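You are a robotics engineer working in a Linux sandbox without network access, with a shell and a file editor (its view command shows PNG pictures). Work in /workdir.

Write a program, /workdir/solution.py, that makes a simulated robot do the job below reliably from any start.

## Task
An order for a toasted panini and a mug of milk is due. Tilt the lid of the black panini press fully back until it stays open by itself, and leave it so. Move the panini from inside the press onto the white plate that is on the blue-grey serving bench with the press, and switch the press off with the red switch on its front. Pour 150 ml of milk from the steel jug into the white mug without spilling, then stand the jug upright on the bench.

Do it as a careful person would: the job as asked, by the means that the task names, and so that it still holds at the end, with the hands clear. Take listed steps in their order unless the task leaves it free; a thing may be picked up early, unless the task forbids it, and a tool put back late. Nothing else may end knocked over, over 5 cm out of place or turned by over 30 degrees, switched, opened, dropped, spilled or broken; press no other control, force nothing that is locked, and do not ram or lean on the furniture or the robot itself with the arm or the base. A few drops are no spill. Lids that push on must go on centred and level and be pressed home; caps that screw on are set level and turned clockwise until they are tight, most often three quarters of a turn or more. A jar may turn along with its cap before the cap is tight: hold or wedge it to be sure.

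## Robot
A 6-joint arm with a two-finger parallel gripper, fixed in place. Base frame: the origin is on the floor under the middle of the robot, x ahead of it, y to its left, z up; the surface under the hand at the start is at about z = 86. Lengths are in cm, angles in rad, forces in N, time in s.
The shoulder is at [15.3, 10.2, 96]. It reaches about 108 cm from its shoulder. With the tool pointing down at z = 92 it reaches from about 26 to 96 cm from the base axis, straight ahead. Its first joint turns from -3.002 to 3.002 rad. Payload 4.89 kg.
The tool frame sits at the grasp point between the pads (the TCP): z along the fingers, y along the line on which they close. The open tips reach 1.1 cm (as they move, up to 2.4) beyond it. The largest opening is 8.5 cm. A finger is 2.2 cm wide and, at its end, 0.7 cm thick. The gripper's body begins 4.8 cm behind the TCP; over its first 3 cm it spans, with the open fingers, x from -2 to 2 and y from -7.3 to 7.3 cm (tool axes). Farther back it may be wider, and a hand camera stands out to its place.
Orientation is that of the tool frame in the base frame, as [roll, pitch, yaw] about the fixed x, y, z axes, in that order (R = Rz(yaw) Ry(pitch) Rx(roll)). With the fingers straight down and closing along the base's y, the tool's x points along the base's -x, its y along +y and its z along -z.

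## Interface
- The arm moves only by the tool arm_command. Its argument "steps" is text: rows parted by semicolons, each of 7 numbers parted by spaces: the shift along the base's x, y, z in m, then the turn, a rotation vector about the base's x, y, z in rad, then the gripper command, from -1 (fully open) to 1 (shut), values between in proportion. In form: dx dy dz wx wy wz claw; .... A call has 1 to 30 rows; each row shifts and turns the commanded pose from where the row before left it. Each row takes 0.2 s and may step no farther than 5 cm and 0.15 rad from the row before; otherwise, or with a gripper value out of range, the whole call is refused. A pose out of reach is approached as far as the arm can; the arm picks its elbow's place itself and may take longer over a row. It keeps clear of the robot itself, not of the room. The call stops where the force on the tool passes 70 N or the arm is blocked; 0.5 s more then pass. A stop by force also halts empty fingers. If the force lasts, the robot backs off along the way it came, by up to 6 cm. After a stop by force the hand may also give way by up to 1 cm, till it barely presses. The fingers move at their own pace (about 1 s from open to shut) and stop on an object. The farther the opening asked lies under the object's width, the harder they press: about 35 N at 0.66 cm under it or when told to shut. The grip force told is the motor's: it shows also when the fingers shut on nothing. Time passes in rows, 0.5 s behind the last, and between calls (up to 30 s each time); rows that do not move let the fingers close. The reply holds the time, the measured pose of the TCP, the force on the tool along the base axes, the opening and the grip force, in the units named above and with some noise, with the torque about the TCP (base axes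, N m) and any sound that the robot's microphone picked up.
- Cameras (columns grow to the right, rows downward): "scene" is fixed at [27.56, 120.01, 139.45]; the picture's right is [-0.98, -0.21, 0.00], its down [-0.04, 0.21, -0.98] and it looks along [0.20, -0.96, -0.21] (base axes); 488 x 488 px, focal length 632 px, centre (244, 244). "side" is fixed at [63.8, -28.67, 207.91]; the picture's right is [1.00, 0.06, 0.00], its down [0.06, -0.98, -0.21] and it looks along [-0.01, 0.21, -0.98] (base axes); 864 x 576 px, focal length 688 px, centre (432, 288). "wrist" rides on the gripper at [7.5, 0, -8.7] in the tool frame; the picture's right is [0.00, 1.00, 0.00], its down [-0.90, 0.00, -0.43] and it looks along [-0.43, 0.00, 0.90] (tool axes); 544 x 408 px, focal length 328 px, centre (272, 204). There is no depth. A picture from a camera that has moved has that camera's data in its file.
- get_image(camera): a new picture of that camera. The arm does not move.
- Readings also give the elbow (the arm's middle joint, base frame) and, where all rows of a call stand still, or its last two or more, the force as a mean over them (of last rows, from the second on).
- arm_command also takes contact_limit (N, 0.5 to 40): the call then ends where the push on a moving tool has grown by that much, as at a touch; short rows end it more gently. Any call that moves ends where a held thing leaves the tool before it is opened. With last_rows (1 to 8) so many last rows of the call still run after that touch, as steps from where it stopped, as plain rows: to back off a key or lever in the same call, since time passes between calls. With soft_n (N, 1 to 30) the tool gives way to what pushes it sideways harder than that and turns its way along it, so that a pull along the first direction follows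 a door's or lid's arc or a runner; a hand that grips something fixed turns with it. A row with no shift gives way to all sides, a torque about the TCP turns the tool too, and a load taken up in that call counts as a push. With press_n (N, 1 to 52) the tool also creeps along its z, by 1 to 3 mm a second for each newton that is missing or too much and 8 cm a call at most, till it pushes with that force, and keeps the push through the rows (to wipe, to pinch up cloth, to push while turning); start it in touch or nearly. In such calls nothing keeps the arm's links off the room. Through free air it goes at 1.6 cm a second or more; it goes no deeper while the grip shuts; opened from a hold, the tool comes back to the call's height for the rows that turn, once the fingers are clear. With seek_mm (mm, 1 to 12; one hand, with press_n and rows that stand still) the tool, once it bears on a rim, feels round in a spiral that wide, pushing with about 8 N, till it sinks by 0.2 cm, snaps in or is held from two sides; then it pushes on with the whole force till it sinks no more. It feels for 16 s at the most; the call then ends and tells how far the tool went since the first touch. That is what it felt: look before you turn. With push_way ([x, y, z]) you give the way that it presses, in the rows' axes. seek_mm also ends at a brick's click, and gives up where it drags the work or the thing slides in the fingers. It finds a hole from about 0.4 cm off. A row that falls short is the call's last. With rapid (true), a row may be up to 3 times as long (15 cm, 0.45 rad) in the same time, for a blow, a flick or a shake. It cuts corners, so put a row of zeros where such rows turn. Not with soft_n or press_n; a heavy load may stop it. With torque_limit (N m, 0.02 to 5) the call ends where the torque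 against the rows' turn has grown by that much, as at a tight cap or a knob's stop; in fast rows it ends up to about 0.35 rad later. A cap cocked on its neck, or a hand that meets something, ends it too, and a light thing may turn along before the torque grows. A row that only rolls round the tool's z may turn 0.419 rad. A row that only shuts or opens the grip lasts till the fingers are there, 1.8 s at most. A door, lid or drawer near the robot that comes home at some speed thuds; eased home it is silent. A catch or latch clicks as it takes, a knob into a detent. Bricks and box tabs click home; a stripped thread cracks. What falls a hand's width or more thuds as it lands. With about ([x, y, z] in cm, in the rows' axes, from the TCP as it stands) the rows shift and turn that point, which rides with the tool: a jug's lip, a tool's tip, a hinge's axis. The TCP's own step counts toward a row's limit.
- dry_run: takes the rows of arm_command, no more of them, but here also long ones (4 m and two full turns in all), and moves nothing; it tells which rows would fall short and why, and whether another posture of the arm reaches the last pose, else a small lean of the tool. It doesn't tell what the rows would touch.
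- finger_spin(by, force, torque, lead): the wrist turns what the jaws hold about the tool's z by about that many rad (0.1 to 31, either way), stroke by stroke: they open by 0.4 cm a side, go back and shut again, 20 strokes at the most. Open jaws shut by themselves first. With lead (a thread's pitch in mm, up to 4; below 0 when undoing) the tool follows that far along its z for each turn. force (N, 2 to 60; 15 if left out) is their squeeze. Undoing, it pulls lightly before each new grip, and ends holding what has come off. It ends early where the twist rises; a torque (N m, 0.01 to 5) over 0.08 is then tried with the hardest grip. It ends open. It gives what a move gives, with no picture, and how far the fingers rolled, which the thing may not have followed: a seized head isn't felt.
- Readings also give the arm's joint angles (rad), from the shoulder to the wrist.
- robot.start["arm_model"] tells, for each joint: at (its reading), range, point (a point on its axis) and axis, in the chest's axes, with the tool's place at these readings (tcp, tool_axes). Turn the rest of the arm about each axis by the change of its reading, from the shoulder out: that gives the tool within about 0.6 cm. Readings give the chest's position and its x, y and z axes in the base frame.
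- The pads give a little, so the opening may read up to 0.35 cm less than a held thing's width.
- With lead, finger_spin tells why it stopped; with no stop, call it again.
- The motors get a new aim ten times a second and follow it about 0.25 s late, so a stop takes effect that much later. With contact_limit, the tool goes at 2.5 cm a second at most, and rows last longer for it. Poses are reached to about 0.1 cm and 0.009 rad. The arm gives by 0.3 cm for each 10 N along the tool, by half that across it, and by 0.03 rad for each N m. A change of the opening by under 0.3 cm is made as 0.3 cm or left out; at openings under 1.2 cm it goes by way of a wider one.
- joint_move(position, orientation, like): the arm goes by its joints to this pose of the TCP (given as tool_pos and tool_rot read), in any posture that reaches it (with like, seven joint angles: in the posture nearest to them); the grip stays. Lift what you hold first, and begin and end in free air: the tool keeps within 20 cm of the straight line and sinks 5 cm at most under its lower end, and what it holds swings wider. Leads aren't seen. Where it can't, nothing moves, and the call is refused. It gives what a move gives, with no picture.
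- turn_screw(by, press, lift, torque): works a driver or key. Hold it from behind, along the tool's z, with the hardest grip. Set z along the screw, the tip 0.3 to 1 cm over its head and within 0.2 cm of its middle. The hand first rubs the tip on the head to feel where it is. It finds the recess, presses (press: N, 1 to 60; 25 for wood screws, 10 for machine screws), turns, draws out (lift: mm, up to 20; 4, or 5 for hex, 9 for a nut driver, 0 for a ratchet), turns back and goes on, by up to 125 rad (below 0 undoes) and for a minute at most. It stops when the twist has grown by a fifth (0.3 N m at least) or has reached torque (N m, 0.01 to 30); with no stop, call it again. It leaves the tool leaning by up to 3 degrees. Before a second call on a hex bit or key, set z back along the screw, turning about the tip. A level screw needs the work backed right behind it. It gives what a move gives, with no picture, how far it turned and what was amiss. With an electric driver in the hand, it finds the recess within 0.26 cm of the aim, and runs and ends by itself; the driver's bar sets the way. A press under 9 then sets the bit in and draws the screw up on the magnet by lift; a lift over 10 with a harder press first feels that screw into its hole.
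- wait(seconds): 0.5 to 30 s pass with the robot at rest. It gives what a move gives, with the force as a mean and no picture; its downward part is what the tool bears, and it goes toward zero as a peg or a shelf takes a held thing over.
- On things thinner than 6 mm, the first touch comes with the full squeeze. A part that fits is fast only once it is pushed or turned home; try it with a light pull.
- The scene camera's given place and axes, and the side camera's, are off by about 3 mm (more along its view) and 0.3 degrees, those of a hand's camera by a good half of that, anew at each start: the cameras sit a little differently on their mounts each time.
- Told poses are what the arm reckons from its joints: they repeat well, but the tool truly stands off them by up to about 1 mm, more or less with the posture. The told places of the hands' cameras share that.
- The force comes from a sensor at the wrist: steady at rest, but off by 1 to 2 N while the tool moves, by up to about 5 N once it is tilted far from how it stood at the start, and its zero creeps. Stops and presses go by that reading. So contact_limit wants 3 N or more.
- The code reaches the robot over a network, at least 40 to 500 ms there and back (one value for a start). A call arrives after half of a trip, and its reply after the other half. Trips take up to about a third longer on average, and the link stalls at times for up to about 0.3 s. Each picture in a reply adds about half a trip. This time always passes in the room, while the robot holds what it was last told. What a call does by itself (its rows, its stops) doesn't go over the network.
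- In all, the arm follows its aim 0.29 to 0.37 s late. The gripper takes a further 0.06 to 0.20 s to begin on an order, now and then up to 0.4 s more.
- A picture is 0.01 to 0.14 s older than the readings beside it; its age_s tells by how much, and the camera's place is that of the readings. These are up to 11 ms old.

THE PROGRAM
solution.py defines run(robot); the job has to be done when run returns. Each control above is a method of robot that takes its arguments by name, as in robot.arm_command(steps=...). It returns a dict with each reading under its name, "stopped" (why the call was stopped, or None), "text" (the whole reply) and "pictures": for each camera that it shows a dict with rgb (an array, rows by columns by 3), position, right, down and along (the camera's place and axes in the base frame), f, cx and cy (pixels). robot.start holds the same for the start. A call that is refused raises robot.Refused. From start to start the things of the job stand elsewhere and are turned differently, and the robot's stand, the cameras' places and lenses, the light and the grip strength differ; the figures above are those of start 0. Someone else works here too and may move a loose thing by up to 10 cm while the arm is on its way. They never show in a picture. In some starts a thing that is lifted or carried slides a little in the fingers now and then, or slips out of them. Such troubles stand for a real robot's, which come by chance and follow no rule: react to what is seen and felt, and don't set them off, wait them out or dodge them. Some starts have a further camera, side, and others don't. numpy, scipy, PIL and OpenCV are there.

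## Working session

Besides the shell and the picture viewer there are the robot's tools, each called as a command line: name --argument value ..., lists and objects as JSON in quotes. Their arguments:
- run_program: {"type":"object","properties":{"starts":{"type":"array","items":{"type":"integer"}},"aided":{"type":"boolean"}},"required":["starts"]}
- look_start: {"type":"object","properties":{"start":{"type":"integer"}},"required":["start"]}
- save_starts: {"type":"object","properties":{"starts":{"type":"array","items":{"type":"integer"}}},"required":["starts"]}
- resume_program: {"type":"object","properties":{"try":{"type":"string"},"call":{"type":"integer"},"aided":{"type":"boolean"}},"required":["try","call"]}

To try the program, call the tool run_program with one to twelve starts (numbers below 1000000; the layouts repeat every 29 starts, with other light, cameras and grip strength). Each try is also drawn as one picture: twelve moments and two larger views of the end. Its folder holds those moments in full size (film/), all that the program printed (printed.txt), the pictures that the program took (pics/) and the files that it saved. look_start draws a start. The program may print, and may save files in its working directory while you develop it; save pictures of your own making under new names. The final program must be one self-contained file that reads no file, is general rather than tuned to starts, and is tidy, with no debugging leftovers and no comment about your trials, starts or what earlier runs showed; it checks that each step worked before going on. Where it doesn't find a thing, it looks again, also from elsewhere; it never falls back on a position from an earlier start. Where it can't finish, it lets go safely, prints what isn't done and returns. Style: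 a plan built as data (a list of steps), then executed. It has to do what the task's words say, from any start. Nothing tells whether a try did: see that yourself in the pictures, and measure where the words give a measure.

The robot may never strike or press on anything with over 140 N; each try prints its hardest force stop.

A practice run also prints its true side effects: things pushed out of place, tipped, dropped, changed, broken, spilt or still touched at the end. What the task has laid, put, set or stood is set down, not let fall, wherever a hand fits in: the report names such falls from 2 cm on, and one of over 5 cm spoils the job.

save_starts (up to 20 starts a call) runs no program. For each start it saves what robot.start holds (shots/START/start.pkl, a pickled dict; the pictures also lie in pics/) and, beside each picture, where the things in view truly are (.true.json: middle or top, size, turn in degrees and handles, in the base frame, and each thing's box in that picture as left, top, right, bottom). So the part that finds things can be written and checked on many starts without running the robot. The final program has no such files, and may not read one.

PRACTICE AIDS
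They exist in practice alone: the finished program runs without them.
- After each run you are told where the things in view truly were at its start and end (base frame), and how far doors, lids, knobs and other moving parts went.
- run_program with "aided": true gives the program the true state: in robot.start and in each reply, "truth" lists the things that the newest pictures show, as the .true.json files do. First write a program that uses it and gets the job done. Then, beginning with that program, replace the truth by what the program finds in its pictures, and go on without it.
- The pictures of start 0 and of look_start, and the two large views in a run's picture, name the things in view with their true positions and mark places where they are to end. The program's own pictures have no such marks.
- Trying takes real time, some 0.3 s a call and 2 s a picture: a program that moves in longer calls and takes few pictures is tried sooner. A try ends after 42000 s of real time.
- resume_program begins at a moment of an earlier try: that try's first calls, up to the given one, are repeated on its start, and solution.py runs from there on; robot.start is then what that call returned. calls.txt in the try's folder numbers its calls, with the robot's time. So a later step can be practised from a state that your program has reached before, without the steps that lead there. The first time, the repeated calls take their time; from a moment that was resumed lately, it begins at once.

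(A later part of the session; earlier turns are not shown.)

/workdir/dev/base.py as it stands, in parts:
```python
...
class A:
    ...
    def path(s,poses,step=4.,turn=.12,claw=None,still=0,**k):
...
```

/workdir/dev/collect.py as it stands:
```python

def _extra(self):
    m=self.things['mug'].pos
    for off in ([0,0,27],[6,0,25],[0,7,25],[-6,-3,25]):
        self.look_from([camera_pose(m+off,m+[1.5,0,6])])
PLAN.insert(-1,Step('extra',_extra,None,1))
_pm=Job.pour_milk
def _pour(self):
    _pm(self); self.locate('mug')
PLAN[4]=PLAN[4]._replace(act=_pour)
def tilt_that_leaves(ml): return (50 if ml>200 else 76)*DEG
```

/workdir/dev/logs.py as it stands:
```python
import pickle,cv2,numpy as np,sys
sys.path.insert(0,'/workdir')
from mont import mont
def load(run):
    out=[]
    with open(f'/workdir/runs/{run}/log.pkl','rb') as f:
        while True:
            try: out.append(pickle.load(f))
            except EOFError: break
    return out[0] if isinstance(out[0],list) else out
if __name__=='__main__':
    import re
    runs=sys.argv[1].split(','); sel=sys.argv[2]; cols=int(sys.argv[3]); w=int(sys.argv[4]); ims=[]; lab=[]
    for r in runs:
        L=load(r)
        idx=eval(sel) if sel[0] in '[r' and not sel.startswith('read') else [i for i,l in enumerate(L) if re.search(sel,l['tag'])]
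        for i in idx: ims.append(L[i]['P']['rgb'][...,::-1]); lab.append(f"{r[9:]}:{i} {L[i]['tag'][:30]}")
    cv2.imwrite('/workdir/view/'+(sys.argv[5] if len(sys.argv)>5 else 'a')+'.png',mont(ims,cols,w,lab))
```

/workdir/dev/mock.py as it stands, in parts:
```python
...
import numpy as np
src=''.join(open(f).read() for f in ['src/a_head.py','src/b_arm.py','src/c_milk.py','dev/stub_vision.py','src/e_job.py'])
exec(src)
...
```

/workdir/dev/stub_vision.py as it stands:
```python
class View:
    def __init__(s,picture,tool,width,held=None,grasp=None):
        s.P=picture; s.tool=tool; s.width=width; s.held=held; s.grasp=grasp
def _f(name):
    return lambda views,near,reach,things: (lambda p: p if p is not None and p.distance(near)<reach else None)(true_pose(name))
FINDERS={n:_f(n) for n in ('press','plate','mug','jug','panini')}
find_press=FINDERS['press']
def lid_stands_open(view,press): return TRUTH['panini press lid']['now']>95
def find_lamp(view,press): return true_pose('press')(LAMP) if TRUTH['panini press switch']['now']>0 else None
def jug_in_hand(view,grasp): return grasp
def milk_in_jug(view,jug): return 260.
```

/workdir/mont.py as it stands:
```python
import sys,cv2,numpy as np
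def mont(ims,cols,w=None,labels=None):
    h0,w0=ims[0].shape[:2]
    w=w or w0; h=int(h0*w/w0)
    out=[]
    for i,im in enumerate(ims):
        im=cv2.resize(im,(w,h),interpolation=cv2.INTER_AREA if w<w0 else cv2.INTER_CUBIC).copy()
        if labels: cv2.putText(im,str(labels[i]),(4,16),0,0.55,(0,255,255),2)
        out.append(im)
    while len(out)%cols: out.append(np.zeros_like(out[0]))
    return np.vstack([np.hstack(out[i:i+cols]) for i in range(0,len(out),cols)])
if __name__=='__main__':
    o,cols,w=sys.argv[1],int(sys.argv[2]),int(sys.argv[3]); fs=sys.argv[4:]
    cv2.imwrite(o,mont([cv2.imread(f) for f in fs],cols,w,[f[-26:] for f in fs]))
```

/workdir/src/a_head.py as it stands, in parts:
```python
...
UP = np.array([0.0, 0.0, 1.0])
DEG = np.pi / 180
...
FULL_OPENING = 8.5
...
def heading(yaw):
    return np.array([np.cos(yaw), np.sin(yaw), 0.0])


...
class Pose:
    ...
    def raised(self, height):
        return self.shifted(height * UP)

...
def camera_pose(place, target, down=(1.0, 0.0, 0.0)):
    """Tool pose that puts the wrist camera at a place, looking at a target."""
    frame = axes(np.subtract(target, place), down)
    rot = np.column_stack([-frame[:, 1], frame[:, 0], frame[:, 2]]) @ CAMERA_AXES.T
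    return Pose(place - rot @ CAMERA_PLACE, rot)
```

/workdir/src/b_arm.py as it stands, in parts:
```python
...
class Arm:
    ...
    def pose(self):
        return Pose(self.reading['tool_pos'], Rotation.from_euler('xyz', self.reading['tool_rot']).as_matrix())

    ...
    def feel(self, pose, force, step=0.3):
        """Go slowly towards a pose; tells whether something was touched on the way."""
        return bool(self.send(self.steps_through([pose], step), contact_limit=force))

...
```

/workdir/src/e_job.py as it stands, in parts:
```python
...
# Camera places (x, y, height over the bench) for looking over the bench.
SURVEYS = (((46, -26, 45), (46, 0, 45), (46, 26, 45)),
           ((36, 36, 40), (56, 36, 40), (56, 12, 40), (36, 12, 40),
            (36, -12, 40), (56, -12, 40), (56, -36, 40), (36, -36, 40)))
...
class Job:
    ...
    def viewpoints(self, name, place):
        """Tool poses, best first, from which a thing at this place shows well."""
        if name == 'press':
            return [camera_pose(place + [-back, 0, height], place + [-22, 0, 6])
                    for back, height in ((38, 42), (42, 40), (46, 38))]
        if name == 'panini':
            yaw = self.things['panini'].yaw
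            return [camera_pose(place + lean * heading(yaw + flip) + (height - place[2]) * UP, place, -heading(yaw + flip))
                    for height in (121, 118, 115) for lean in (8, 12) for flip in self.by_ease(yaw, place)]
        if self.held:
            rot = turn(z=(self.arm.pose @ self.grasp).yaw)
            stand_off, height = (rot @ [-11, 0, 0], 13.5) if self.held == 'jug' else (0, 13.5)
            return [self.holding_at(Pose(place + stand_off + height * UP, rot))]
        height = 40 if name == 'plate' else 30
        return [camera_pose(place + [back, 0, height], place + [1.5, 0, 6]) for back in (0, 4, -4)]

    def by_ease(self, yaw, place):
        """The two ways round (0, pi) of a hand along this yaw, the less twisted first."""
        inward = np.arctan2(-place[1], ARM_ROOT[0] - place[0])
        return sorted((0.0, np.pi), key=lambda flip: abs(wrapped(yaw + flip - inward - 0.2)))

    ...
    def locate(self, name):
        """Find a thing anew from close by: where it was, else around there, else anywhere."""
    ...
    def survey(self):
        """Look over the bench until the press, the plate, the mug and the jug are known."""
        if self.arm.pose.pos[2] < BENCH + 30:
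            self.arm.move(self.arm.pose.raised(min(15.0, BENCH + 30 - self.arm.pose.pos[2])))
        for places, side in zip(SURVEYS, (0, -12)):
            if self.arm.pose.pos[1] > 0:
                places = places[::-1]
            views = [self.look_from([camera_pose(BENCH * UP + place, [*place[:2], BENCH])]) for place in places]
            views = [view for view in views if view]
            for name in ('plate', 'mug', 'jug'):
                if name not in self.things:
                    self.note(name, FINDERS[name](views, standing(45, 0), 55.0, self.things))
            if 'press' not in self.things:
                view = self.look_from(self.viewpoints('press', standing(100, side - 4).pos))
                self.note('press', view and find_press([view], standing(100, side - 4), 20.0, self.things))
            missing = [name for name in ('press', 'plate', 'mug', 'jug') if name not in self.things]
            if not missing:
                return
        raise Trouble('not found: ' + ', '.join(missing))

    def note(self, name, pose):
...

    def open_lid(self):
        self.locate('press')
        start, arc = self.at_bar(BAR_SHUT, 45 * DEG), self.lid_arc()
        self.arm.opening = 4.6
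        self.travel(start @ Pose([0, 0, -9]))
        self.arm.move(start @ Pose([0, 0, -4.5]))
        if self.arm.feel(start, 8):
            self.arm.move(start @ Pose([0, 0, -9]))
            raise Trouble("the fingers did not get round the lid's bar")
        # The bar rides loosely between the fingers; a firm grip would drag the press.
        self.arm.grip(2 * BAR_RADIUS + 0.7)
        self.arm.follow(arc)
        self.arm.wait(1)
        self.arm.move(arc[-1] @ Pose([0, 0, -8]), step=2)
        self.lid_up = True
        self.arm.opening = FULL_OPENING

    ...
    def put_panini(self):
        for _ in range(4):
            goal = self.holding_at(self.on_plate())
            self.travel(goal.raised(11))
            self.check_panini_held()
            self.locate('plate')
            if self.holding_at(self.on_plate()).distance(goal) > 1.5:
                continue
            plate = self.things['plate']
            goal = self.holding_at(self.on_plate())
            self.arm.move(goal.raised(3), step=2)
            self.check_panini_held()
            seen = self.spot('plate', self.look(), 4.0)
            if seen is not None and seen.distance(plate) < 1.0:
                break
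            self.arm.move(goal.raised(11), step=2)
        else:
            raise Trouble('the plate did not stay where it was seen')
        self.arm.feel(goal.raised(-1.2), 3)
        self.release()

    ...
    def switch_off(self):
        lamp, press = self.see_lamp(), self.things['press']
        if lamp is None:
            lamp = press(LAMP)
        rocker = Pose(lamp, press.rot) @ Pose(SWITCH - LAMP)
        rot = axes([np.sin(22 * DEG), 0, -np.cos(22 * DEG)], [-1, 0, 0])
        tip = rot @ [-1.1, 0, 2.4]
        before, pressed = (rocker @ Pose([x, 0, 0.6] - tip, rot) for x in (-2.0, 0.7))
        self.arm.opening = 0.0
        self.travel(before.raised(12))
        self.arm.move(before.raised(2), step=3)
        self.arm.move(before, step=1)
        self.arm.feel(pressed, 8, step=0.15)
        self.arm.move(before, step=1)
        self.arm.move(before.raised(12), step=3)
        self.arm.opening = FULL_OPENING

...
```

View /workdir/view/a.png

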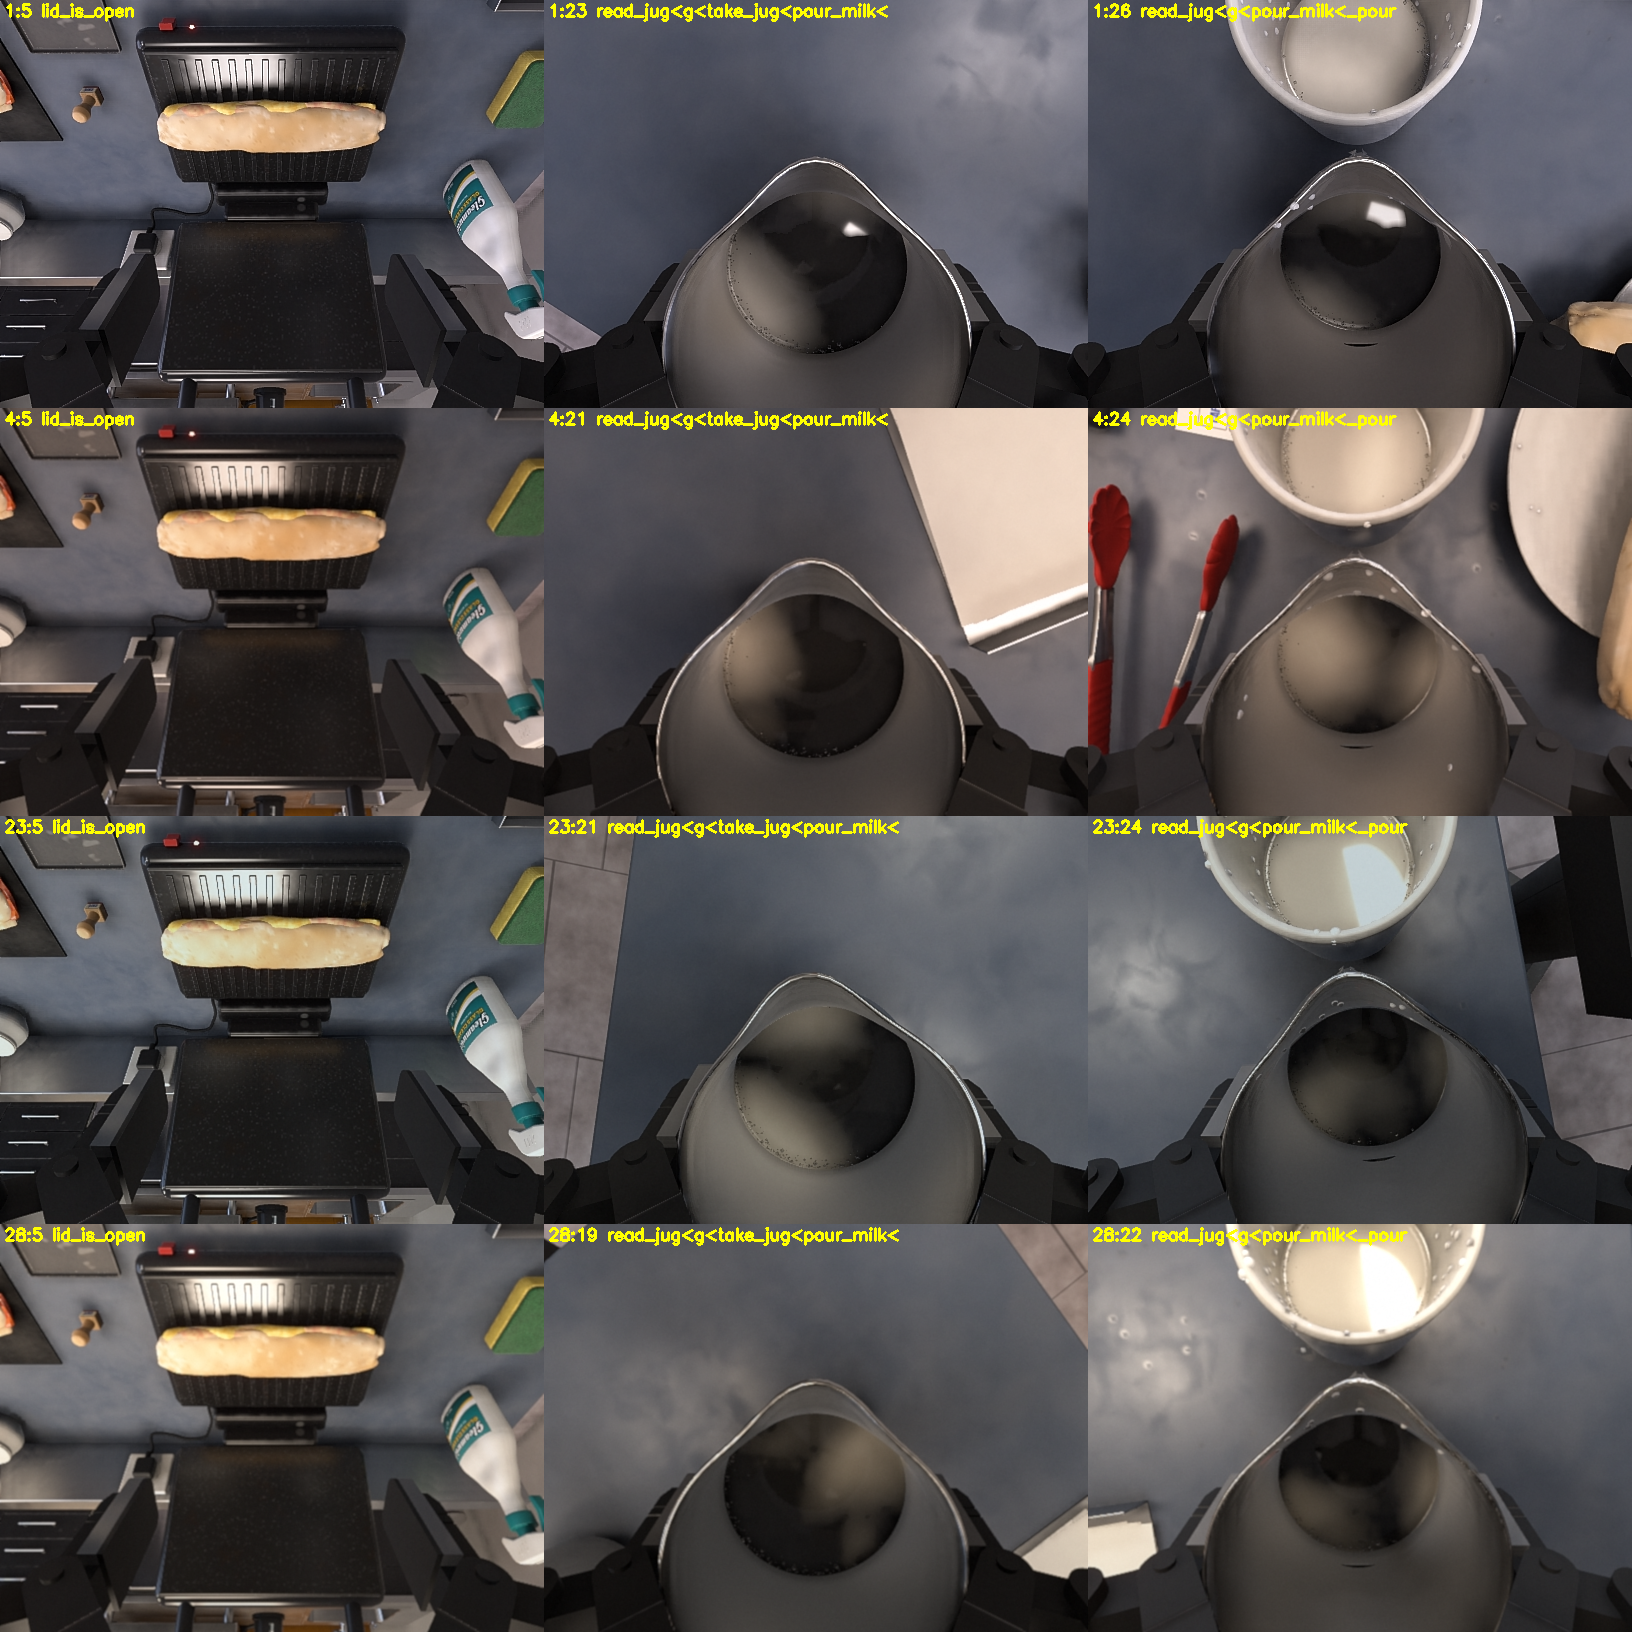

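```bash
cd /workdir; python3 - <<'E'
p='src/e_job.py'; s=open(p).read()
s=s.replace('''            return [camera_pose(place + lean * heading(yaw + flip) + (height - place[2]) * UP, place, -heading(yaw + flip))
                    for height in (121, 118, 115) for lean in (8, 12) for flip in self.by_ease(yaw, place)]
''','''            return [camera_pose(place + 6 * heading(yaw + flip) + [-back, 0, 29], place, -heading(yaw + flip))
                    for back in (0, 5, 10, 15) for flip in self.by_ease(yaw, place)]
''')
s=s.replace('''        for places, side in zip(SURVEYS, (0, -12)):
''','''        self.arm.opening = 0.0
        for places, side in zip(SURVEYS, (0, -12)):
''')
s=s.replace('''            if not missing:
                return
''','''            if not missing:
                self.arm.opening = FULL_OPENING
                return
''')
s=s.replace("SURVEYS = (((46, -26, 45), (46, 0, 45), (46, 26, 45)),","SURVEYS = (((47, -26, 47), (47, -1, 47), (47, 24, 47)),")
s=s.replace('''    def open_lid(self):
        self.locate('press')''','''    def open_lid(self):
        self.arm.opening = 0.0
        self.locate('press')''')
s=s.replace("self.arm.feel(pressed, 8, step=0.15)","self.arm.feel(pressed, 14, step=0.15)")
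s=s.replace('''        self.arm.feel(goal.raised(-1.2), 3)
''','''        for _ in range(3):
            if not self.arm.feel(goal.raised(-1.2), 3) or self.arm.pose.pos[2] < goal.pos[2] + 0.5:
                break
''')
open(p,'w').write(s)
p='dev/collect.py'; s=open(p).read()
s=s.replace("def tilt_that_leaves(ml): return (50 if ml>200 else 76)*DEG","""import random
LAST=random.SystemRandom().choice([66,69,72,74,78,80,83]); print('LAST',LAST)
def tilt_that_leaves(ml): return (50 if ml>200 else LAST)*DEG""")
open(p,'w').write(s)
E
python3 dev/mock.py 2>&1 | cut -c1-150 | awk '{print $NF}' | tr '\n' ' '; cat src/a_head.py src/b_arm.py src/c_milk.py dev/stub_vision.py src/e_job.py dev/hook.py dev/collect.py > solution.py
```

```text
25 25 25 25 25 25 25 25 25 25 25 25 25 25 25 25 25 25 25 25 25 25 25 25 25 25 25 25 25 
```

run_program --starts '[29,37,40,42,47,48,50,53]' --aided true

```text
start 29: the program ran to its end; ended at 175 s after 106 calls; force stops 0; side effects: none; picture: runs/015_start29/film.png
truly, at the start (base frame, cm): panini press lid middle [90.4, -2.0, 97.9], turned to 11.5 degrees (shut 0.0, open 100.0); cheese panini middle [88.0, -2.0, 93.6], turned 0.0 degrees; side plate middle [41.2, -28.4, 87.0], turned 139.0 degrees; panini press switch middle [77.9, -13.0, 88.7], turned to 7.0 degrees (shut -7.0, open 7.0); steel milk jug middle [41.7, 26.3, 91.5], turned -33.0 degrees; mug middle [33.7, -6.2, 90.7], turned 98.0 degrees; serving bench top [70.0, -53.3, 86.0], turned -90.0 degrees
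truly, at the end (base frame, cm): panini press lid middle [107.8, -2.0, 106.1], turned to 100.0 degrees (shut 0.0, open 100.0); cheese panini middle [41.2, -28.4, 89.7], turned -30.0 degrees; side plate middle [41.2, -28.4, 87.0], turned 139.0 degrees; steel milk jug middle [40.2, 27.2, 91.5], turned -23.0 degrees; mug middle [33.0, -6.4, 90.7], turned 98.0 degrees; serving bench top [70.0, -53.3, 86.0], turned -90.0 degrees; tongs middle [64.0, -3.6, 87.5], turned -90.0 degrees; loyalty card middle [61.5, -25.5, 86.0], turned -87.0 degrees
truly, parts that move: panini press lid turns from 0 (shut) to 100 (open) degrees: 11.5 at the start, 11.5 to 100 on the way, 100 at the end; panini press switch turns from -7 (shut) to 7 (open) degrees: 7 at the start, -7 to 7 on the way, -7 at the end; spray bottle trigger turns from 0 (shut) to 20 (open) degrees: -0 at the start, -0 to -0 on the way, -0 at the end
LAST 69
done: find the things on the bench
done: tilt the lid fully back
   squeeze_gently 56.6 (np.float64(6.05), 6.24, 5.2)
   check_panini_held 58.1 (6.24, 4.9, [0.3, 0.3, -3.1])
   check_panini_held 64.5 (6.24, 5.6, [0.6, 0.0, -2.2])
   check_panini_held 67.5 (6.24, 5.6, [0.0, 0.2, -1.7])
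   stop 70.5 stopped in row 11: the force on the tool changed [41.19, -28.39, 90.47] [0.1, 0.3, -1.8]
done: move the panini onto the plate
   heard click 86.8
   stop 86.8 stopped in row 17: the force on the tool changed [75.91, -12.99, 91.17] [-0.5, 1.1, 0.1]
done: switch the press off
   stop 105.2 stopped in row 7: the force on the tool changed  [40.14, 27.26, 92.79] [-0.9, -0.8, 0.3]
   read_jug 110.3 (7.76, 30.9, 'milk', 260.0, 0.0, array([-0.13,  0.03,  7.13]))
   plan_pour 110.3 (-160, 2.0, 26, np.float64(2.0))
   read_jug 147.0 (7.64, 25.8, 'milk', 260.0, 0.0, array([-0.13,  0.03,  7.13]))
done: pour the milk into the mug
   stop 158.8 stopped in row 3: the force on the tool changed  [40.25, 27.2, 94.95] [-0.8, -1.0, -3.0]
done: stand the jug on the bench
done: extra
done: take the hand clear

start 37: the program ran to its end; ended at 212 s after 107 calls; force stops 0; side effects: none; picture: runs/015_start37/film.png
truly, at the start (base frame, cm): panini press lid middle [85.4, -12.0, 97.9], turned to 11.5 degrees (shut 0.0, open 100.0); cheese panini middle [83.0, -12.0, 93.6], turned 0.0 degrees; side plate middle [31.1, -36.8, 87.0], turned -84.0 degrees; panini press switch middle [72.9, -23.0, 88.7], turned to 7.0 degrees (shut -7.0, open 7.0); steel milk jug middle [40.7, 4.0, 91.5], turned 59.0 degrees; mug middle [30.4, -16.9, 90.7], turned -79.0 degrees; serving bench top [65.0, -63.3, 86.0], turned -90.0 degrees
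truly, at the end (base frame, cm): panini press lid middle [102.8, -12.0, 106.1], turned to 100.0 degrees (shut 0.0, open 100.0); cheese panini middle [31.0, -36.9, 89.7], turned 60.0 degrees; side plate middle [31.1, -36.8, 87.0], turned -84.0 degrees; panini press switch middle [72.9, -23.1, 88.8], turned to -7.0 degrees (shut -7.0, open 7.0); steel milk jug middle [39.8, 2.3, 91.5], turned 57.0 degrees; mug middle [30.4, -17.0, 90.7], turned -79.0 degrees; serving bench top [65.0, -63.3, 86.0], turned -90.0 degrees; tongs middle [59.0, -13.6, 87.5], turned -90.0 degrees; paper napkin middle [62.1, 20.8, 86.4], its own corners [[54.5, 29.2, 86.4], [53.7, 13.2, 86.4], [69.7, 12.4, 86.4], [70.5, 28.4, 86.4]], 100% lying open; paper napkin middle [62.7, 20.8, 86.2], its own corners [[55.0, 29.1, 86.2], [54.4, 13.1, 86.2], [70.4, 12.5, 86.2], [71.0, 28.5, 86.2]], 100% lying open; paper napkin middle [62.4, 21.2, 86.3], its own corners [[54.3, 29.0, 86.3], [54.5, 13.1, 86.3], [70.5, 13.3, 86.3], [70.3, 29.3, 86.3]], 100% lying open; paper napkin middle [63.0, 21.2, 86.2], its own corners [[54.7, 28.9, 86.2], [55.3, 12.9, 86.2], [71.3, 13.5, 86.2], [70.7, 29.5, 86.2]], 100% lying open; napkin tray middle [63.0, 21.0, 87.1], turned -90.0 degrees
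truly, parts that move: panini press lid turns from 0 (shut) to 100 (open) degrees: 11.5 at the start, 11.5 to 100 on the way, 100 at the end; panini press switch turns from -7 (shut) to 7 (open) degrees: 7 at the start, -7 to 7 on the way, -7 at the end; spray bottle trigger turns from 0 (shut) to 20 (open) degrees: -0 at the start, -0 to -0 on the way, -0 at the end
LAST 66
done: find the things on the bench
done: tilt the lid fully back
   squeeze_gently 66.5 (np.float64(6.05), 6.23, 6.3)
   check_panini_held 68.2 (6.23, 6.3, [-0.4, -0.1, -2.5])
   check_panini_held 81.9 (6.23, 7.3, [0.4, -0.1, -2.3])
   check_panini_held 85.8 (6.23, 6.0, [-0.2, -0.1, -1.7])
   stop 89.2 stopped in row 10: the force on the tool changed [31.05, -36.86, 90.66] [-0.2, 0.4, -2.3]
   stop 90.5 stopped in row 3: the force on the tool changed  [31.05, -36.88, 90.54] [-0.5, 0.2, -2.1]
done: move the panini onto the plate
   heard click 115.5
   stop 115.5 stopped in row 17: the force on the tool changed [70.82, -22.97, 91.08] [0.6, 1.3, -0.3]
done: switch the press off
   stop 138.1 stopped in row 7: the force on the tool changed  [39.75, 2.39, 92.75] [-0.4, -0.6, 1.7]
   read_jug 144.0 (7.77, 34.2, 'milk', 260.0, 0.0, array([-0.16,  0.1 ,  7.2 ]))
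   plan_pour 144.0 (-119, 2.0, 12, np.float64(2.0))
   read_jug 180.1 (7.73, 32.8, 'milk', 260.0, 0.0, array([-0.16,  0.1 ,  7.2 ]))
done: pour the milk into the mug
   stop 190.4 stopped in row 6: the force on the tool changed  [39.92, 2.42, 94.41] [-0.8, -0.7, -2.8]
done: stand the jug on the bench
done: extra
done: take the hand clear

start 40: the program ran to its end; ended at 244 s after 106 calls; force stops 0; side effects: none; picture: runs/015_start40/film.png
truly, at the start (base frame, cm): panini press lid middle [90.4, -12.0, 97.9], turned to 11.5 degrees (shut 0.0, open 100.0); cheese panini middle [88.0, -12.0, 93.6], turned 0.0 degrees; side plate middle [38.7, -32.9, 87.0], turned -1.0 degrees; panini press switch middle [77.9, -23.0, 88.7], turned to 7.0 degrees (shut -7.0, open 7.0); steel milk jug middle [47.2, 15.5, 91.5], turned -147.0 degrees; mug middle [42.4, -4.4, 90.7], turned -96.0 degrees; serving bench top [70.0, -63.3, 86.0], turned -90.0 degrees
truly, at the end (base frame, cm): panini press lid middle [107.8, -12.0, 106.1], turned to 100.0 degrees (shut 0.0, open 100.0); cheese panini middle [38.8, -33.0, 89.7], turned 15.0 degrees; side plate middle [38.7, -32.9, 87.0], turned -1.0 degrees; panini press switch middle [77.9, -23.0, 88.8], turned to -7.0 degrees (shut -7.0, open 7.0); steel milk jug middle [47.2, 15.6, 91.5], turned -147.0 degrees; mug middle [42.4, -4.4, 90.7], turned -96.0 degrees; serving bench top [70.0, -63.3, 86.0], turned -90.0 degrees; tongs middle [64.0, -13.6, 87.5], turned -90.0 degrees; paper napkin middle [67.1, 20.8, 86.4], its own corners [[59.5, 29.2, 86.4], [58.7, 13.2, 86.4], [74.7, 12.4, 86.4], [75.5, 28.4, 86.4]], 100% lying open; paper napkin middle [67.7, 20.8, 86.2], its own corners [[60.0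, 29.1, 86.2], [59.4, 13.1, 86.2], [75.4, 12.5, 86.2], [76.0, 28.5, 86.2]], 100% lying open; paper napkin middle [67.4, 21.2, 86.3], its own corners [[59.3, 29.0, 86.3], [59.5, 13.0, 86.3], [75.5, 13.3, 86.3], [75.3, 29.3, 86.3]], 100% lying open; paper napkin middle [68.0, 21.2, 86.2], its own corners [[59.7, 28.9, 86.2], [60.3, 12.9, 86.2], [76.3, 13.5, 86.2], [75.7, 29.5, 86.2]], 100% lying open; napkin tray middle [68.0, 21.0, 87.1], turned -90.0 degrees
truly, parts that move: panini press lid turns from 0 (shut) to 100 (open) degrees: 11.5 at the start, 11.5 to 100 on the way, 100 at the end; panini press switch turns from -7 (shut) to 7 (open) degrees: 7 at the start, -7 to 7 on the way, -7 at the end; spray bottle trigger turns from 0 (shut) to 20 (open) degrees: -0 at the start, -0 to -0 on the way, -0 at the end
LAST 72
done: find the things on the bench
done: tilt the lid fully back
   squeeze_gently 69.5 (np.float64(6.05), 6.24, 6.0)
   check_panini_held 71.4 (6.21, 6.0, [0.3, 0.8, -2.4])
   check_panini_held 78.2 (6.21, 6.7, [0.9, 0.5, -2.2])
   check_panini_held 82.2 (6.21, 6.1, [0.3, 0.1, -2.6])
   stop 86.4 stopped in row 12: the force on the tool changed [38.68, -32.85, 90.04] [0.6, 0.5, -2.9]
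done: move the panini onto the plate
   heard click 112.3
   stop 112.3 stopped in row 18: the force on the tool changed [75.82, -22.96, 91.16] [-2.2, -0.5, 0.5]
done: switch the press off
   stop 139.2 stopped in row 7: the force on the tool changed  [48.82, 16.52, 92.78] [-1.1, -1.5, -0.2]
   read_jug 144.9 (7.76, 37.9, 'milk', 260.0, 0.0, array([ 0.01, -0.02,  7.2 ]))
   plan_pour 144.9 (-108, 2.0, 60, np.float64(2.0))
   read_jug 195.7 (7.76, 36.5, 'milk', 260.0, 0.0, array([ 0.01, -0.02,  7.2 ]))
done: pour the milk into the mug
   stop 220.3 stopped in row 11: the force on the tool changed [48.7, 16.58, 93.24] [-1.3, -0.9, -2.8]
done: stand the jug on the bench
done: extra
done: take the hand clear

start 42: the program ran to its end; ended at 175 s after 104 calls; force stops 0; side effects: none; picture: runs/015_start42/film.png
truly, at the start (base frame, cm): panini press lid middle [90.4, -7.0, 97.9], turned to 11.5 degrees (shut 0.0, open 100.0); cheese panini middle [88.0, -7.0, 93.6], turned 0.0 degrees; side plate middle [39.7, -22.0, 87.0], turned -157.0 degrees; panini press switch middle [77.9, -18.0, 88.7], turned to 7.0 degrees (shut -7.0, open 7.0); steel milk jug middle [35.4, 15.9, 91.5], turned 139.0 degrees; mug middle [42.9, -2.1, 90.7], turned 6.0 degrees; serving bench top [70.0, -58.3, 86.0], turned -90.0 degrees
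truly, at the end (base frame, cm): panini press lid middle [107.8, -7.0, 106.1], turned to 100.0 degrees (shut 0.0, open 100.0); cheese panini middle [39.7, -22.0, 89.7], turned -45.0 degrees; side plate middle [39.7, -22.0, 87.0], turned -157.0 degrees; panini press switch middle [77.9, -18.0, 88.8], turned to -7.0 degrees (shut -7.0, open 7.0); steel milk jug middle [35.5, 15.7, 91.5], turned 139.0 degrees; mug middle [42.9, -2.1, 90.7], turned 6.0 degrees; serving bench top [70.0, -58.3, 86.0], turned -90.0 degrees; tongs middle [64.0, -8.6, 87.5], turned -90.0 degrees
truly, parts that move: panini press lid turns from 0 (shut) to 100 (open) degrees: 11.5 at the start, 11.5 to 100 on the way, 100 at the end; panini press switch turns from -7 (shut) to 7 (open) degrees: 7 at the start, -7 to 7 on the way, -7 at the end; spray bottle trigger turns from 0 (shut) to 20 (open) degrees: -0 at the start, -0 to -0 on the way, -0 at the end
LAST 80
done: find the things on the bench
done: tilt the lid fully back
   squeeze_gently 55.4 (np.float64(6.05), 6.25, 5.5)
   check_panini_held 56.9 (6.25, 6.0, [-0.1, -0.3, -2.3])
   check_panini_held 62.9 (6.25, 5.6, [0.1, -0.1, -1.8])
   check_panini_held 65.7 (6.25, 5.8, [0.0, -0.4, -2.0])
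   stop 68.9 stopped in row 13: the force on the tool changed [39.74, -22.04, 90.09] [0.2, 0.2, -1.6]
done: move the panini onto the plate
   heard click 84.8
   stop 84.8 stopped in row 16: the force on the tool changed [75.91, -18.05, 91.16] [-0.6, -0.9, 1.4]
done: switch the press off
   stop 105.0 stopped in row 8: the force on the tool changed  [36.8, 14.72, 92.83] [0.9, -1.3, 0.9]
   read_jug 110.2 (7.77, 32.9, 'milk', 260.0, 0.0, array([-0.01, -0.  ,  7.19]))
   plan_pour 110.2 (-66, 2.0, 12, np.float64(2.0))
   read_jug 148.3 (7.77, 32.2, 'milk', 260.0, 0.0, array([-0.01, -0.  ,  7.19]))
done: pour the milk into the mug
   stop 158.0 stopped in row 11: the force on the tool changed [36.73, 14.58, 93.22] [0.3, -1.4, -1.8]
done: stand the jug on the bench
done: extra
done: take the hand clear

start 47: the program ran to its end; ended at 253 s after 107 calls; force stops 0; side effects: none; picture: runs/015_start47/film.png
truly, at the start (base frame, cm): panini press lid middle [90.4, -7.0, 97.9], turned to 11.5 degrees (shut 0.0, open 100.0); cheese panini middle [88.0, -7.0, 93.6], turned 0.0 degrees; side plate middle [39.2, -32.5, 87.0], turned -170.0 degrees; panini press switch middle [77.9, -18.0, 88.7], turned to 7.0 degrees (shut -7.0, open 7.0); steel milk jug middle [45.9, 7.0, 91.5], turned -161.0 degrees; mug middle [41.6, -9.6, 90.7], turned 44.0 degrees
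truly, at the end (base frame, cm): panini press lid middle [107.9, -7.0, 106.1], turned to 100.0 degrees (shut 0.0, open 100.0); cheese panini middle [39.3, -32.6, 89.7], turned 45.0 degrees; side plate middle [39.2, -32.5, 87.0], turned -170.0 degrees; panini press switch middle [78.0, -18.1, 88.8], turned to -7.0 degrees (shut -7.0, open 7.0); steel milk jug middle [46.0, 6.9, 91.5], turned -161.0 degrees; mug middle [41.6, -9.6, 90.7], turned 44.0 degrees; tongs middle [64.0, -8.6, 87.5], turned -90.0 degrees
truly, parts that move: panini press lid turns from 0 (shut) to 100 (open) degrees: 11.5 at the start, 11.5 to 100 on the way, 100 at the end; panini press switch turns from -7 (shut) to 7 (open) degrees: 7 at the start, -7 to 7 on the way, -7 at the end; spray bottle trigger turns from 0 (shut) to 20 (open) degrees: -0 at the start, -0 to -0 on the way, -0 at the end
LAST 72
done: find the things on the bench
done: tilt the lid fully back
   squeeze_gently 72.8 (np.float64(6.05), 6.23, 6.1)
   check_panini_held 74.9 (6.23, 5.0, [0.1, -0.6, -2.4])
   check_panini_held 90.8 (6.23, 5.5, [-0.6, -0.7, -2.2])
   check_panini_held 95.1 (6.23, 5.6, [0.1, -0.5, -2.7])
   stop 99.4 stopped in row 13: the force on the tool changed [39.22, -32.55, 90.07] [0.3, 0.1, -1.8]
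done: move the panini onto the plate
   heard click 126.3
   stop 126.3 stopped in row 17: the force on the tool changed [75.91, -18.07, 91.14] [-0.5, -0.4, -0.7]
done: switch the press off
   stop 154.3 stopped in row 7: the force on the tool changed  [47.66, 7.64, 92.86] [-0.3, -0.2, 0.9]
   read_jug 161.1 (7.77, 36.6, 'milk', 260.0, 0.0, array([-0.04, -0.03,  7.21]))
   plan_pour 161.1 (-212, 2.0, 42, np.float64(4.5))
   read_jug 208.8 (7.77, 34.9, 'milk', 260.0, 0.0, array([-0.04, -0.03,  7.21]))
done: pour the milk into the mug
   stop 228.1 stopped in row 11: the force on the tool changed [47.65, 7.51, 93.24] [-0.3, -0.4, -3.3]
done: stand the jug on the bench
done: extra
done: take the hand clear

start 48: the program ran to its end; ended at 205 s after 105 calls; force stops 0; side effects: none; picture: runs/015_start48/film.png
truly, at the start (base frame, cm): panini press lid middle [90.4, -7.0, 97.9], turned to 11.5 degrees (shut 0.0, open 100.0); cheese panini middle [88.0, -7.0, 93.6], turned 0.0 degrees; side plate middle [45.0, -29.4, 87.0], turned 79.0 degrees; panini press switch middle [77.9, -18.0, 88.7], turned to 7.0 degrees (shut -7.0, open 7.0); steel milk jug middle [32.4, -3.6, 91.5], turned -72.0 degrees; mug middle [53.5, -1.8, 90.7], turned 4.0 degrees
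truly, at the end (base frame, cm): panini press lid middle [107.8, -7.0, 106.1], turned to 100.0 degrees (shut 0.0, open 100.0); cheese panini middle [44.9, -29.4, 89.7], turned 0.0 degrees; side plate middle [45.0, -29.4, 87.0], turned 79.0 degrees; panini press switch middle [77.9, -18.0, 88.8], turned to -7.0 degrees (shut -7.0, open 7.0); steel milk jug middle [32.4, -3.5, 91.5], turned -72.0 degrees; mug middle [53.5, -1.8, 90.7], turned 4.0 degrees; tongs middle [64.0, -8.6, 87.5], turned -90.0 degrees
truly, parts that move: panini press lid turns from 0 (shut) to 100 (open) degrees: 11.5 at the start, 11.5 to 100 on the way, 100 at the end; panini press switch turns from -7 (shut) to 7 (open) degrees: 7 at the start, -7 to 7 on the way, -7 at the end; spray bottle trigger turns from 0 (shut) to 20 (open) degrees: -0 at the start, -0 to -0 on the way, -0 at the end
LAST 69
done: find the things on the bench
done: tilt the lid fully back
   squeeze_gently 63.7 (np.float64(6.05), 6.24, 5.8)
   check_panini_held 65.5 (6.24, 6.5, [0.4, 0.1, -2.7])
   check_panini_held 71.2 (6.24, 6.3, [0.0, -0.3, -2.2])
   check_panini_held 74.6 (6.24, 6.2, [-0.3, 0.2, -2.1])
   stop 78.3 stopped in row 13: the force on the tool changed [44.88, -29.39, 90.2] [0.0, -0.1, -2.4]
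done: move the panini onto the plate
   heard click 102.0
   stop 102.0 stopped in row 18: the force on the tool changed [75.88, -17.96, 91.13] [-2.3, -0.1, 0.6]
done: switch the press off
   stop 123.3 stopped in row 8: the force on the tool changed  [31.8, -1.78, 92.8] [-2.2, 1.3, 0.8]
   read_jug 128.9 (7.74, 38.3, 'milk', 260.0, 0.0, array([-0.1 , -0.03,  7.2 ]))
   plan_pour 128.9 (-1, 2.0, 33, np.float64(2.0))
   read_jug 170.3 (7.74, 37.3, 'milk', 260.0, 0.0, array([-0.1 , -0.03,  7.2 ]))
done: pour the milk into the mug
   stop 186.3 stopped in row 10: the force on the tool changed [31.82, -1.87, 93.21] [-2.1, 1.2, -2.9]
done: stand the jug on the bench
done: extra
done: take the hand clear

start 50: the program ran to its end; ended at 186 s after 104 calls; force stops 0; side effects: none; picture: runs/015_start50/film.png
truly, at the start (base frame, cm): panini press lid middle [95.4, -7.0, 97.9], turned to 11.5 degrees (shut 0.0, open 100.0); cheese panini middle [93.0, -7.0, 93.6], turned 0.0 degrees; side plate middle [47.2, -22.8, 87.0], turned 156.0 degrees; panini press switch middle [82.9, -18.0, 88.7], turned to 7.0 degrees (shut -7.0, open 7.0); steel milk jug middle [38.2, 28.9, 91.5], turned 52.0 degrees; mug middle [37.7, 8.6, 90.7], turned 42.0 degrees; serving bench top [75.0, -58.3, 86.0], turned -90.0 degrees
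truly, at the end (base frame, cm): panini press lid middle [112.8, -7.0, 106.1], turned to 100.0 degrees (shut 0.0, open 100.0); cheese panini middle [47.2, -22.8, 89.7], turned 0.0 degrees; side plate middle [47.2, -22.8, 87.0], turned 156.0 degrees; panini press switch middle [83.0, -18.1, 88.8], turned to -7.0 degrees (shut -7.0, open 7.0); steel milk jug middle [38.2, 28.8, 91.5], turned 52.0 degrees; mug middle [37.7, 8.6, 90.7], turned 42.0 degrees; serving bench top [75.0, -58.3, 86.0], turned -90.0 degrees; tongs middle [69.0, -8.6, 87.5], turned -90.0 degrees
truly, parts that move: panini press lid turns from 0 (shut) to 100 (open) degrees: 11.5 at the start, 11.5 to 100 on the way, 100 at the end; panini press switch turns from -7 (shut) to 7 (open) degrees: 7 at the start, -7 to 7 on the way, -7 at the end
LAST 78
done: find the things on the bench
done: tilt the lid fully back
   squeeze_gently 57.9 (np.float64(6.05), 6.24, 5.5)
   check_panini_held 59.4 (6.24, 5.4, [1.5, 0.8, -2.5])
   check_panini_held 64.8 (6.24, 5.1, [1.9, 0.8, -2.3])
   check_panini_held 67.6 (6.24, 5.0, [2.4, 0.0, -1.5])
   stop 70.8 stopped in row 12: the force on the tool changed [47.16, -22.83, 90.15] [1.0, 0.8, -1.8]
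done: move the panini onto the plate
   heard click 94.0
   stop 94.0 stopped in row 18: the force on the tool changed [80.9, -18.13, 91.11] [1.4, 0.0, -0.3]
done: switch the press off
   stop 114.2 stopped in row 8: the force on the tool changed  [37.03, 27.38, 92.73] [2.5, 1.1, 1.5]
   read_jug 119.1 (7.76, 33.9, 'milk', 260.0, 0.0, array([-0.04,  0.06,  7.17]))
   plan_pour 119.1 (-72, 2.0, 20, np.float64(2.0))
   read_jug 158.4 (7.76, 33.2, 'milk', 260.0, 0.0, array([-0.04,  0.06,  7.17]))
done: pour the milk into the mug
   stop 170.1 stopped in row 11: the force on the tool changed [37.13, 27.38, 93.2] [2.2, 0.7, -2.6]
done: stand the jug on the bench
done: extra
done: take the hand clear

start 53: the program ran to its end; ended at 222 s after 108 calls; force stops 0; side effects: none; picture: runs/015_start53/film.png
truly, at the start (base frame, cm): panini press lid middle [90.4, -2.0, 97.9], turned to 11.5 degrees (shut 0.0, open 100.0); cheese panini middle [88.0, -2.0, 93.6], turned 0.0 degrees; side plate middle [42.2, -18.7, 87.0], turned -50.0 degrees; panini press switch middle [77.9, -13.0, 88.7], turned to 7.0 degrees (shut -7.0, open 7.0); steel milk jug middle [32.0, 23.2, 91.5], turned 73.0 degrees; mug middle [53.2, 5.1, 90.7], turned 108.0 degrees; serving bench top [70.0, -53.3, 86.0], turned -90.0 degrees
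truly, at the end (base frame, cm): panini press lid middle [107.8, -2.0, 106.1], turned to 100.0 degrees (shut 0.0, open 100.0); cheese panini middle [42.3, -18.8, 89.7], turned 15.0 degrees; side plate middle [42.2, -18.7, 87.0], turned -50.0 degrees; panini press switch middle [77.9, -13.0, 88.8], turned to -7.0 degrees (shut -7.0, open 7.0); steel milk jug middle [32.0, 22.9, 91.5], turned 72.0 degrees; mug middle [53.2, 5.1, 90.7], turned 108.0 degrees; serving bench top [70.0, -53.3, 86.0], turned -90.0 degrees; tongs middle [64.0, -3.6, 87.5], turned -90.0 degrees; loyalty card middle [61.5, -25.5, 86.0], turned -87.0 degrees
truly, parts that move: panini press lid turns from 0 (shut) to 100 (open) degrees: 11.5 at the start, 11.5 to 100 on the way, 100 at the end; panini press switch turns from -7 (shut) to 7 (open) degrees: 7 at the start, -7 to 7 on the way, -7 at the end; spray bottle trigger turns from 0 (shut) to 20 (open) degrees: -0 at the start, -0 to -0 on the way, -0 at the end
LAST 83
done: find the things on the bench
done: tilt the lid fully back
   squeeze_gently 61.9 (np.float64(6.05), 6.23, 4.6)
   check_panini_held 63.7 (6.23, 4.4, [0.9, -0.9, -3.4])
   check_panini_held 69.4 (6.23, 4.2, [1.0, -0.9, -2.6])
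   check_panini_held 72.8 (6.23, 4.6, [-0.2, -0.7, -1.7])
   stop 76.2 stopped in row 11: the force on the tool changed [42.24, -18.8, 90.4] [0.4, -1.3, -1.7]
done: move the panini onto the plate
   heard click 100.0
   stop 100.0 stopped in row 17: the force on the tool changed [75.85, -12.99, 91.1] [-1.5, -0.4, 1.0]
done: switch the press off
   stop 121.6 stopped in row 8: the force on the tool changed  [31.46, 21.46, 92.82] [0.6, -0.9, 0.5]
   read_jug 126.7 (7.75, 23.1, 'milk', 260.0, 0.0, array([-0.15, -0.02,  7.13]))
   plan_pour 126.7 (21, 2.0, 63, np.float64(2.0))
   read_jug 180.6 (7.71, 22.7, 'milk', 260.0, 0.0, array([-0.15, -0.02,  7.13]))
done: pour the milk into the mug
   stop 203.2 stopped in row 7: the force on the tool changed  [31.47, 21.43, 93.98] [-0.5, -0.5, -1.8]
done: stand the jug on the bench
done: extra
done: take the hand clear
```

```bash
cd /workdir; python3 dev/logs.py 015_start29,015_start37,015_start53 '^(read_jug|bring|pour_milk|locate:mug<_pour|stand_jug)' 6 320; python3 - <<'E'
import sys; sys.path.insert(0,'dev')
from logs import *
for r in ['015_start29','015_start37','015_start53','015_start40']:
    for i,l in enumerate(load(r)):
        if l['held']=='jug':
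            t=l['truth']['steel milk jug']; c=(np.array(t['centre'])-l['p'])@l['R']
            print(r,i,l['tag'][:20],l['clock'],l['width'],l['squeeze'],'in tool',c.round(2),t['yaw'],t['tilt'],l['truth']['mug']['centre'])
E
```

```text
015_start29 19 read_jug<g<take_jug< 110.3 7.76 30.9 in tool [-2.13 -0.05  0.99] -33.0 0 [33.7, -6.2, 90.7]
015_start29 20 bring_jug_to_mug<pou 118.6 7.67 27.5 in tool [-2.22  0.    1.53] 20.0 0 [33.7, -6.2, 90.7]
015_start29 21 pour_milk<_pour 123.7 7.67 27.3 in tool [-1.84  0.01  2.45] 20.0 19 [33.6, -6.2, 90.8]
015_start29 22 read_jug<g<pour_milk 147.0 7.64 25.8 in tool [-1.87 -0.05  2.62] 20.0 20 [33.0, -6.4, 90.7]
015_start29 23 locate:mug<_pour 149.0 7.64 25.5 in tool [-1.97 -0.02  2.53] 20.0 19 [33.0, -6.4, 90.7]
015_start29 24 stand_jug 157.4 7.64 26.3 in tool [-2.02 -0.03  2.55] -34.0 18 [33.0, -6.4, 90.7]
015_start37 19 read_jug<g<take_jug< 144.0 7.77 34.2 in tool [-2.2   0.05  0.97] 59.0 0 [30.4, -16.9, 90.7]
015_start37 20 bring_jug_to_mug<pou 150.3 7.77 34.3 in tool [-2.24  0.06  1.  ] 61.0 0 [30.4, -16.9, 90.7]
015_start37 21 pour_milk<_pour 156.0 7.73 32.4 in tool [-2.15  0.06  1.75] 61.0 25 [30.4, -16.9, 90.7]
015_start37 22 read_jug<g<pour_milk 180.1 7.73 32.8 in tool [-2.11 -0.    1.92] 61.0 19 [30.4, -17.0, 90.7]
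015_start37 23 locate:mug<_pour 182.5 7.73 32.2 in tool [-2.18 -0.05  1.89] 61.0 19 [30.4, -17.0, 90.7]
015_start37 24 stand_jug 188.0 7.73 32.6 in tool [-2.04 -0.01  1.87] 59.0 19 [30.4, -17.0, 90.7]
015_start53 19 read_jug<g<take_jug< 126.7 7.75 23.1 in tool [-2.21  0.05  0.96] 73.0 0 [53.2, 5.1, 90.7]
015_start53 20 bring_jug_to_mug<pou 144.9 7.75 23.3 in tool [-2.19  0.05  1.03] -159.0 0 [53.2, 5.1, 90.7]
015_start53 21 pour_milk<_pour 150.3 7.75 23.4 in tool [-2.16 -0.    1.01] -159.0 41 [53.2, 5.1, 90.7]
015_start53 22 read_jug<g<pour_milk 180.6 7.71 22.7 in tool [-2.04 -0.05  1.49] -159.0 9 [53.2, 5.1, 90.7]
015_start53 23 locate:mug<_pour 182.9 7.71 22.1 in tool [-2.08 -0.08  1.5 ] -159.0 9 [53.2, 5.1, 90.7]
015_start53 24 stand_jug 200.6 7.64 20.5 in tool [-2.24 -0.03  2.09] 72.0 8 [53.2, 5.1, 90.7]
015_start40 19 read_jug<g<take_jug< 144.9 7.76 37.9 in tool [-2.28 -0.13  0.96] -147.0 0 [42.4, -4.4, 90.7]
015_start40 20 bring_jug_to_mug<pou 162.5 7.76 37.1 in tool [-2.35 -0.    0.91] 72.0 0 [42.4, -4.4, 90.7]
015_start40 21 pour_milk<_pour 168.5 7.76 37.4 in tool [-2.33  0.    1.04] 72.0 42 [42.4, -4.4, 90.7]
015_start40 22 read_jug<g<pour_milk 195.7 7.76 36.5 in tool [-2.36  0.04  0.96] 72.0 0 [42.4, -4.4, 90.7]
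015_start40 23 locate:mug<_pour 198.5 7.76 37.0 in tool [-2.27  0.01  0.92] 72.0 0 [42.4, -4.4, 90.7]
015_start40 24 stand_jug 216.4 7.76 37.3 in tool [-2.32 -0.08  1.02] -147.0 0 [42.4, -4.4, 90.7]
```

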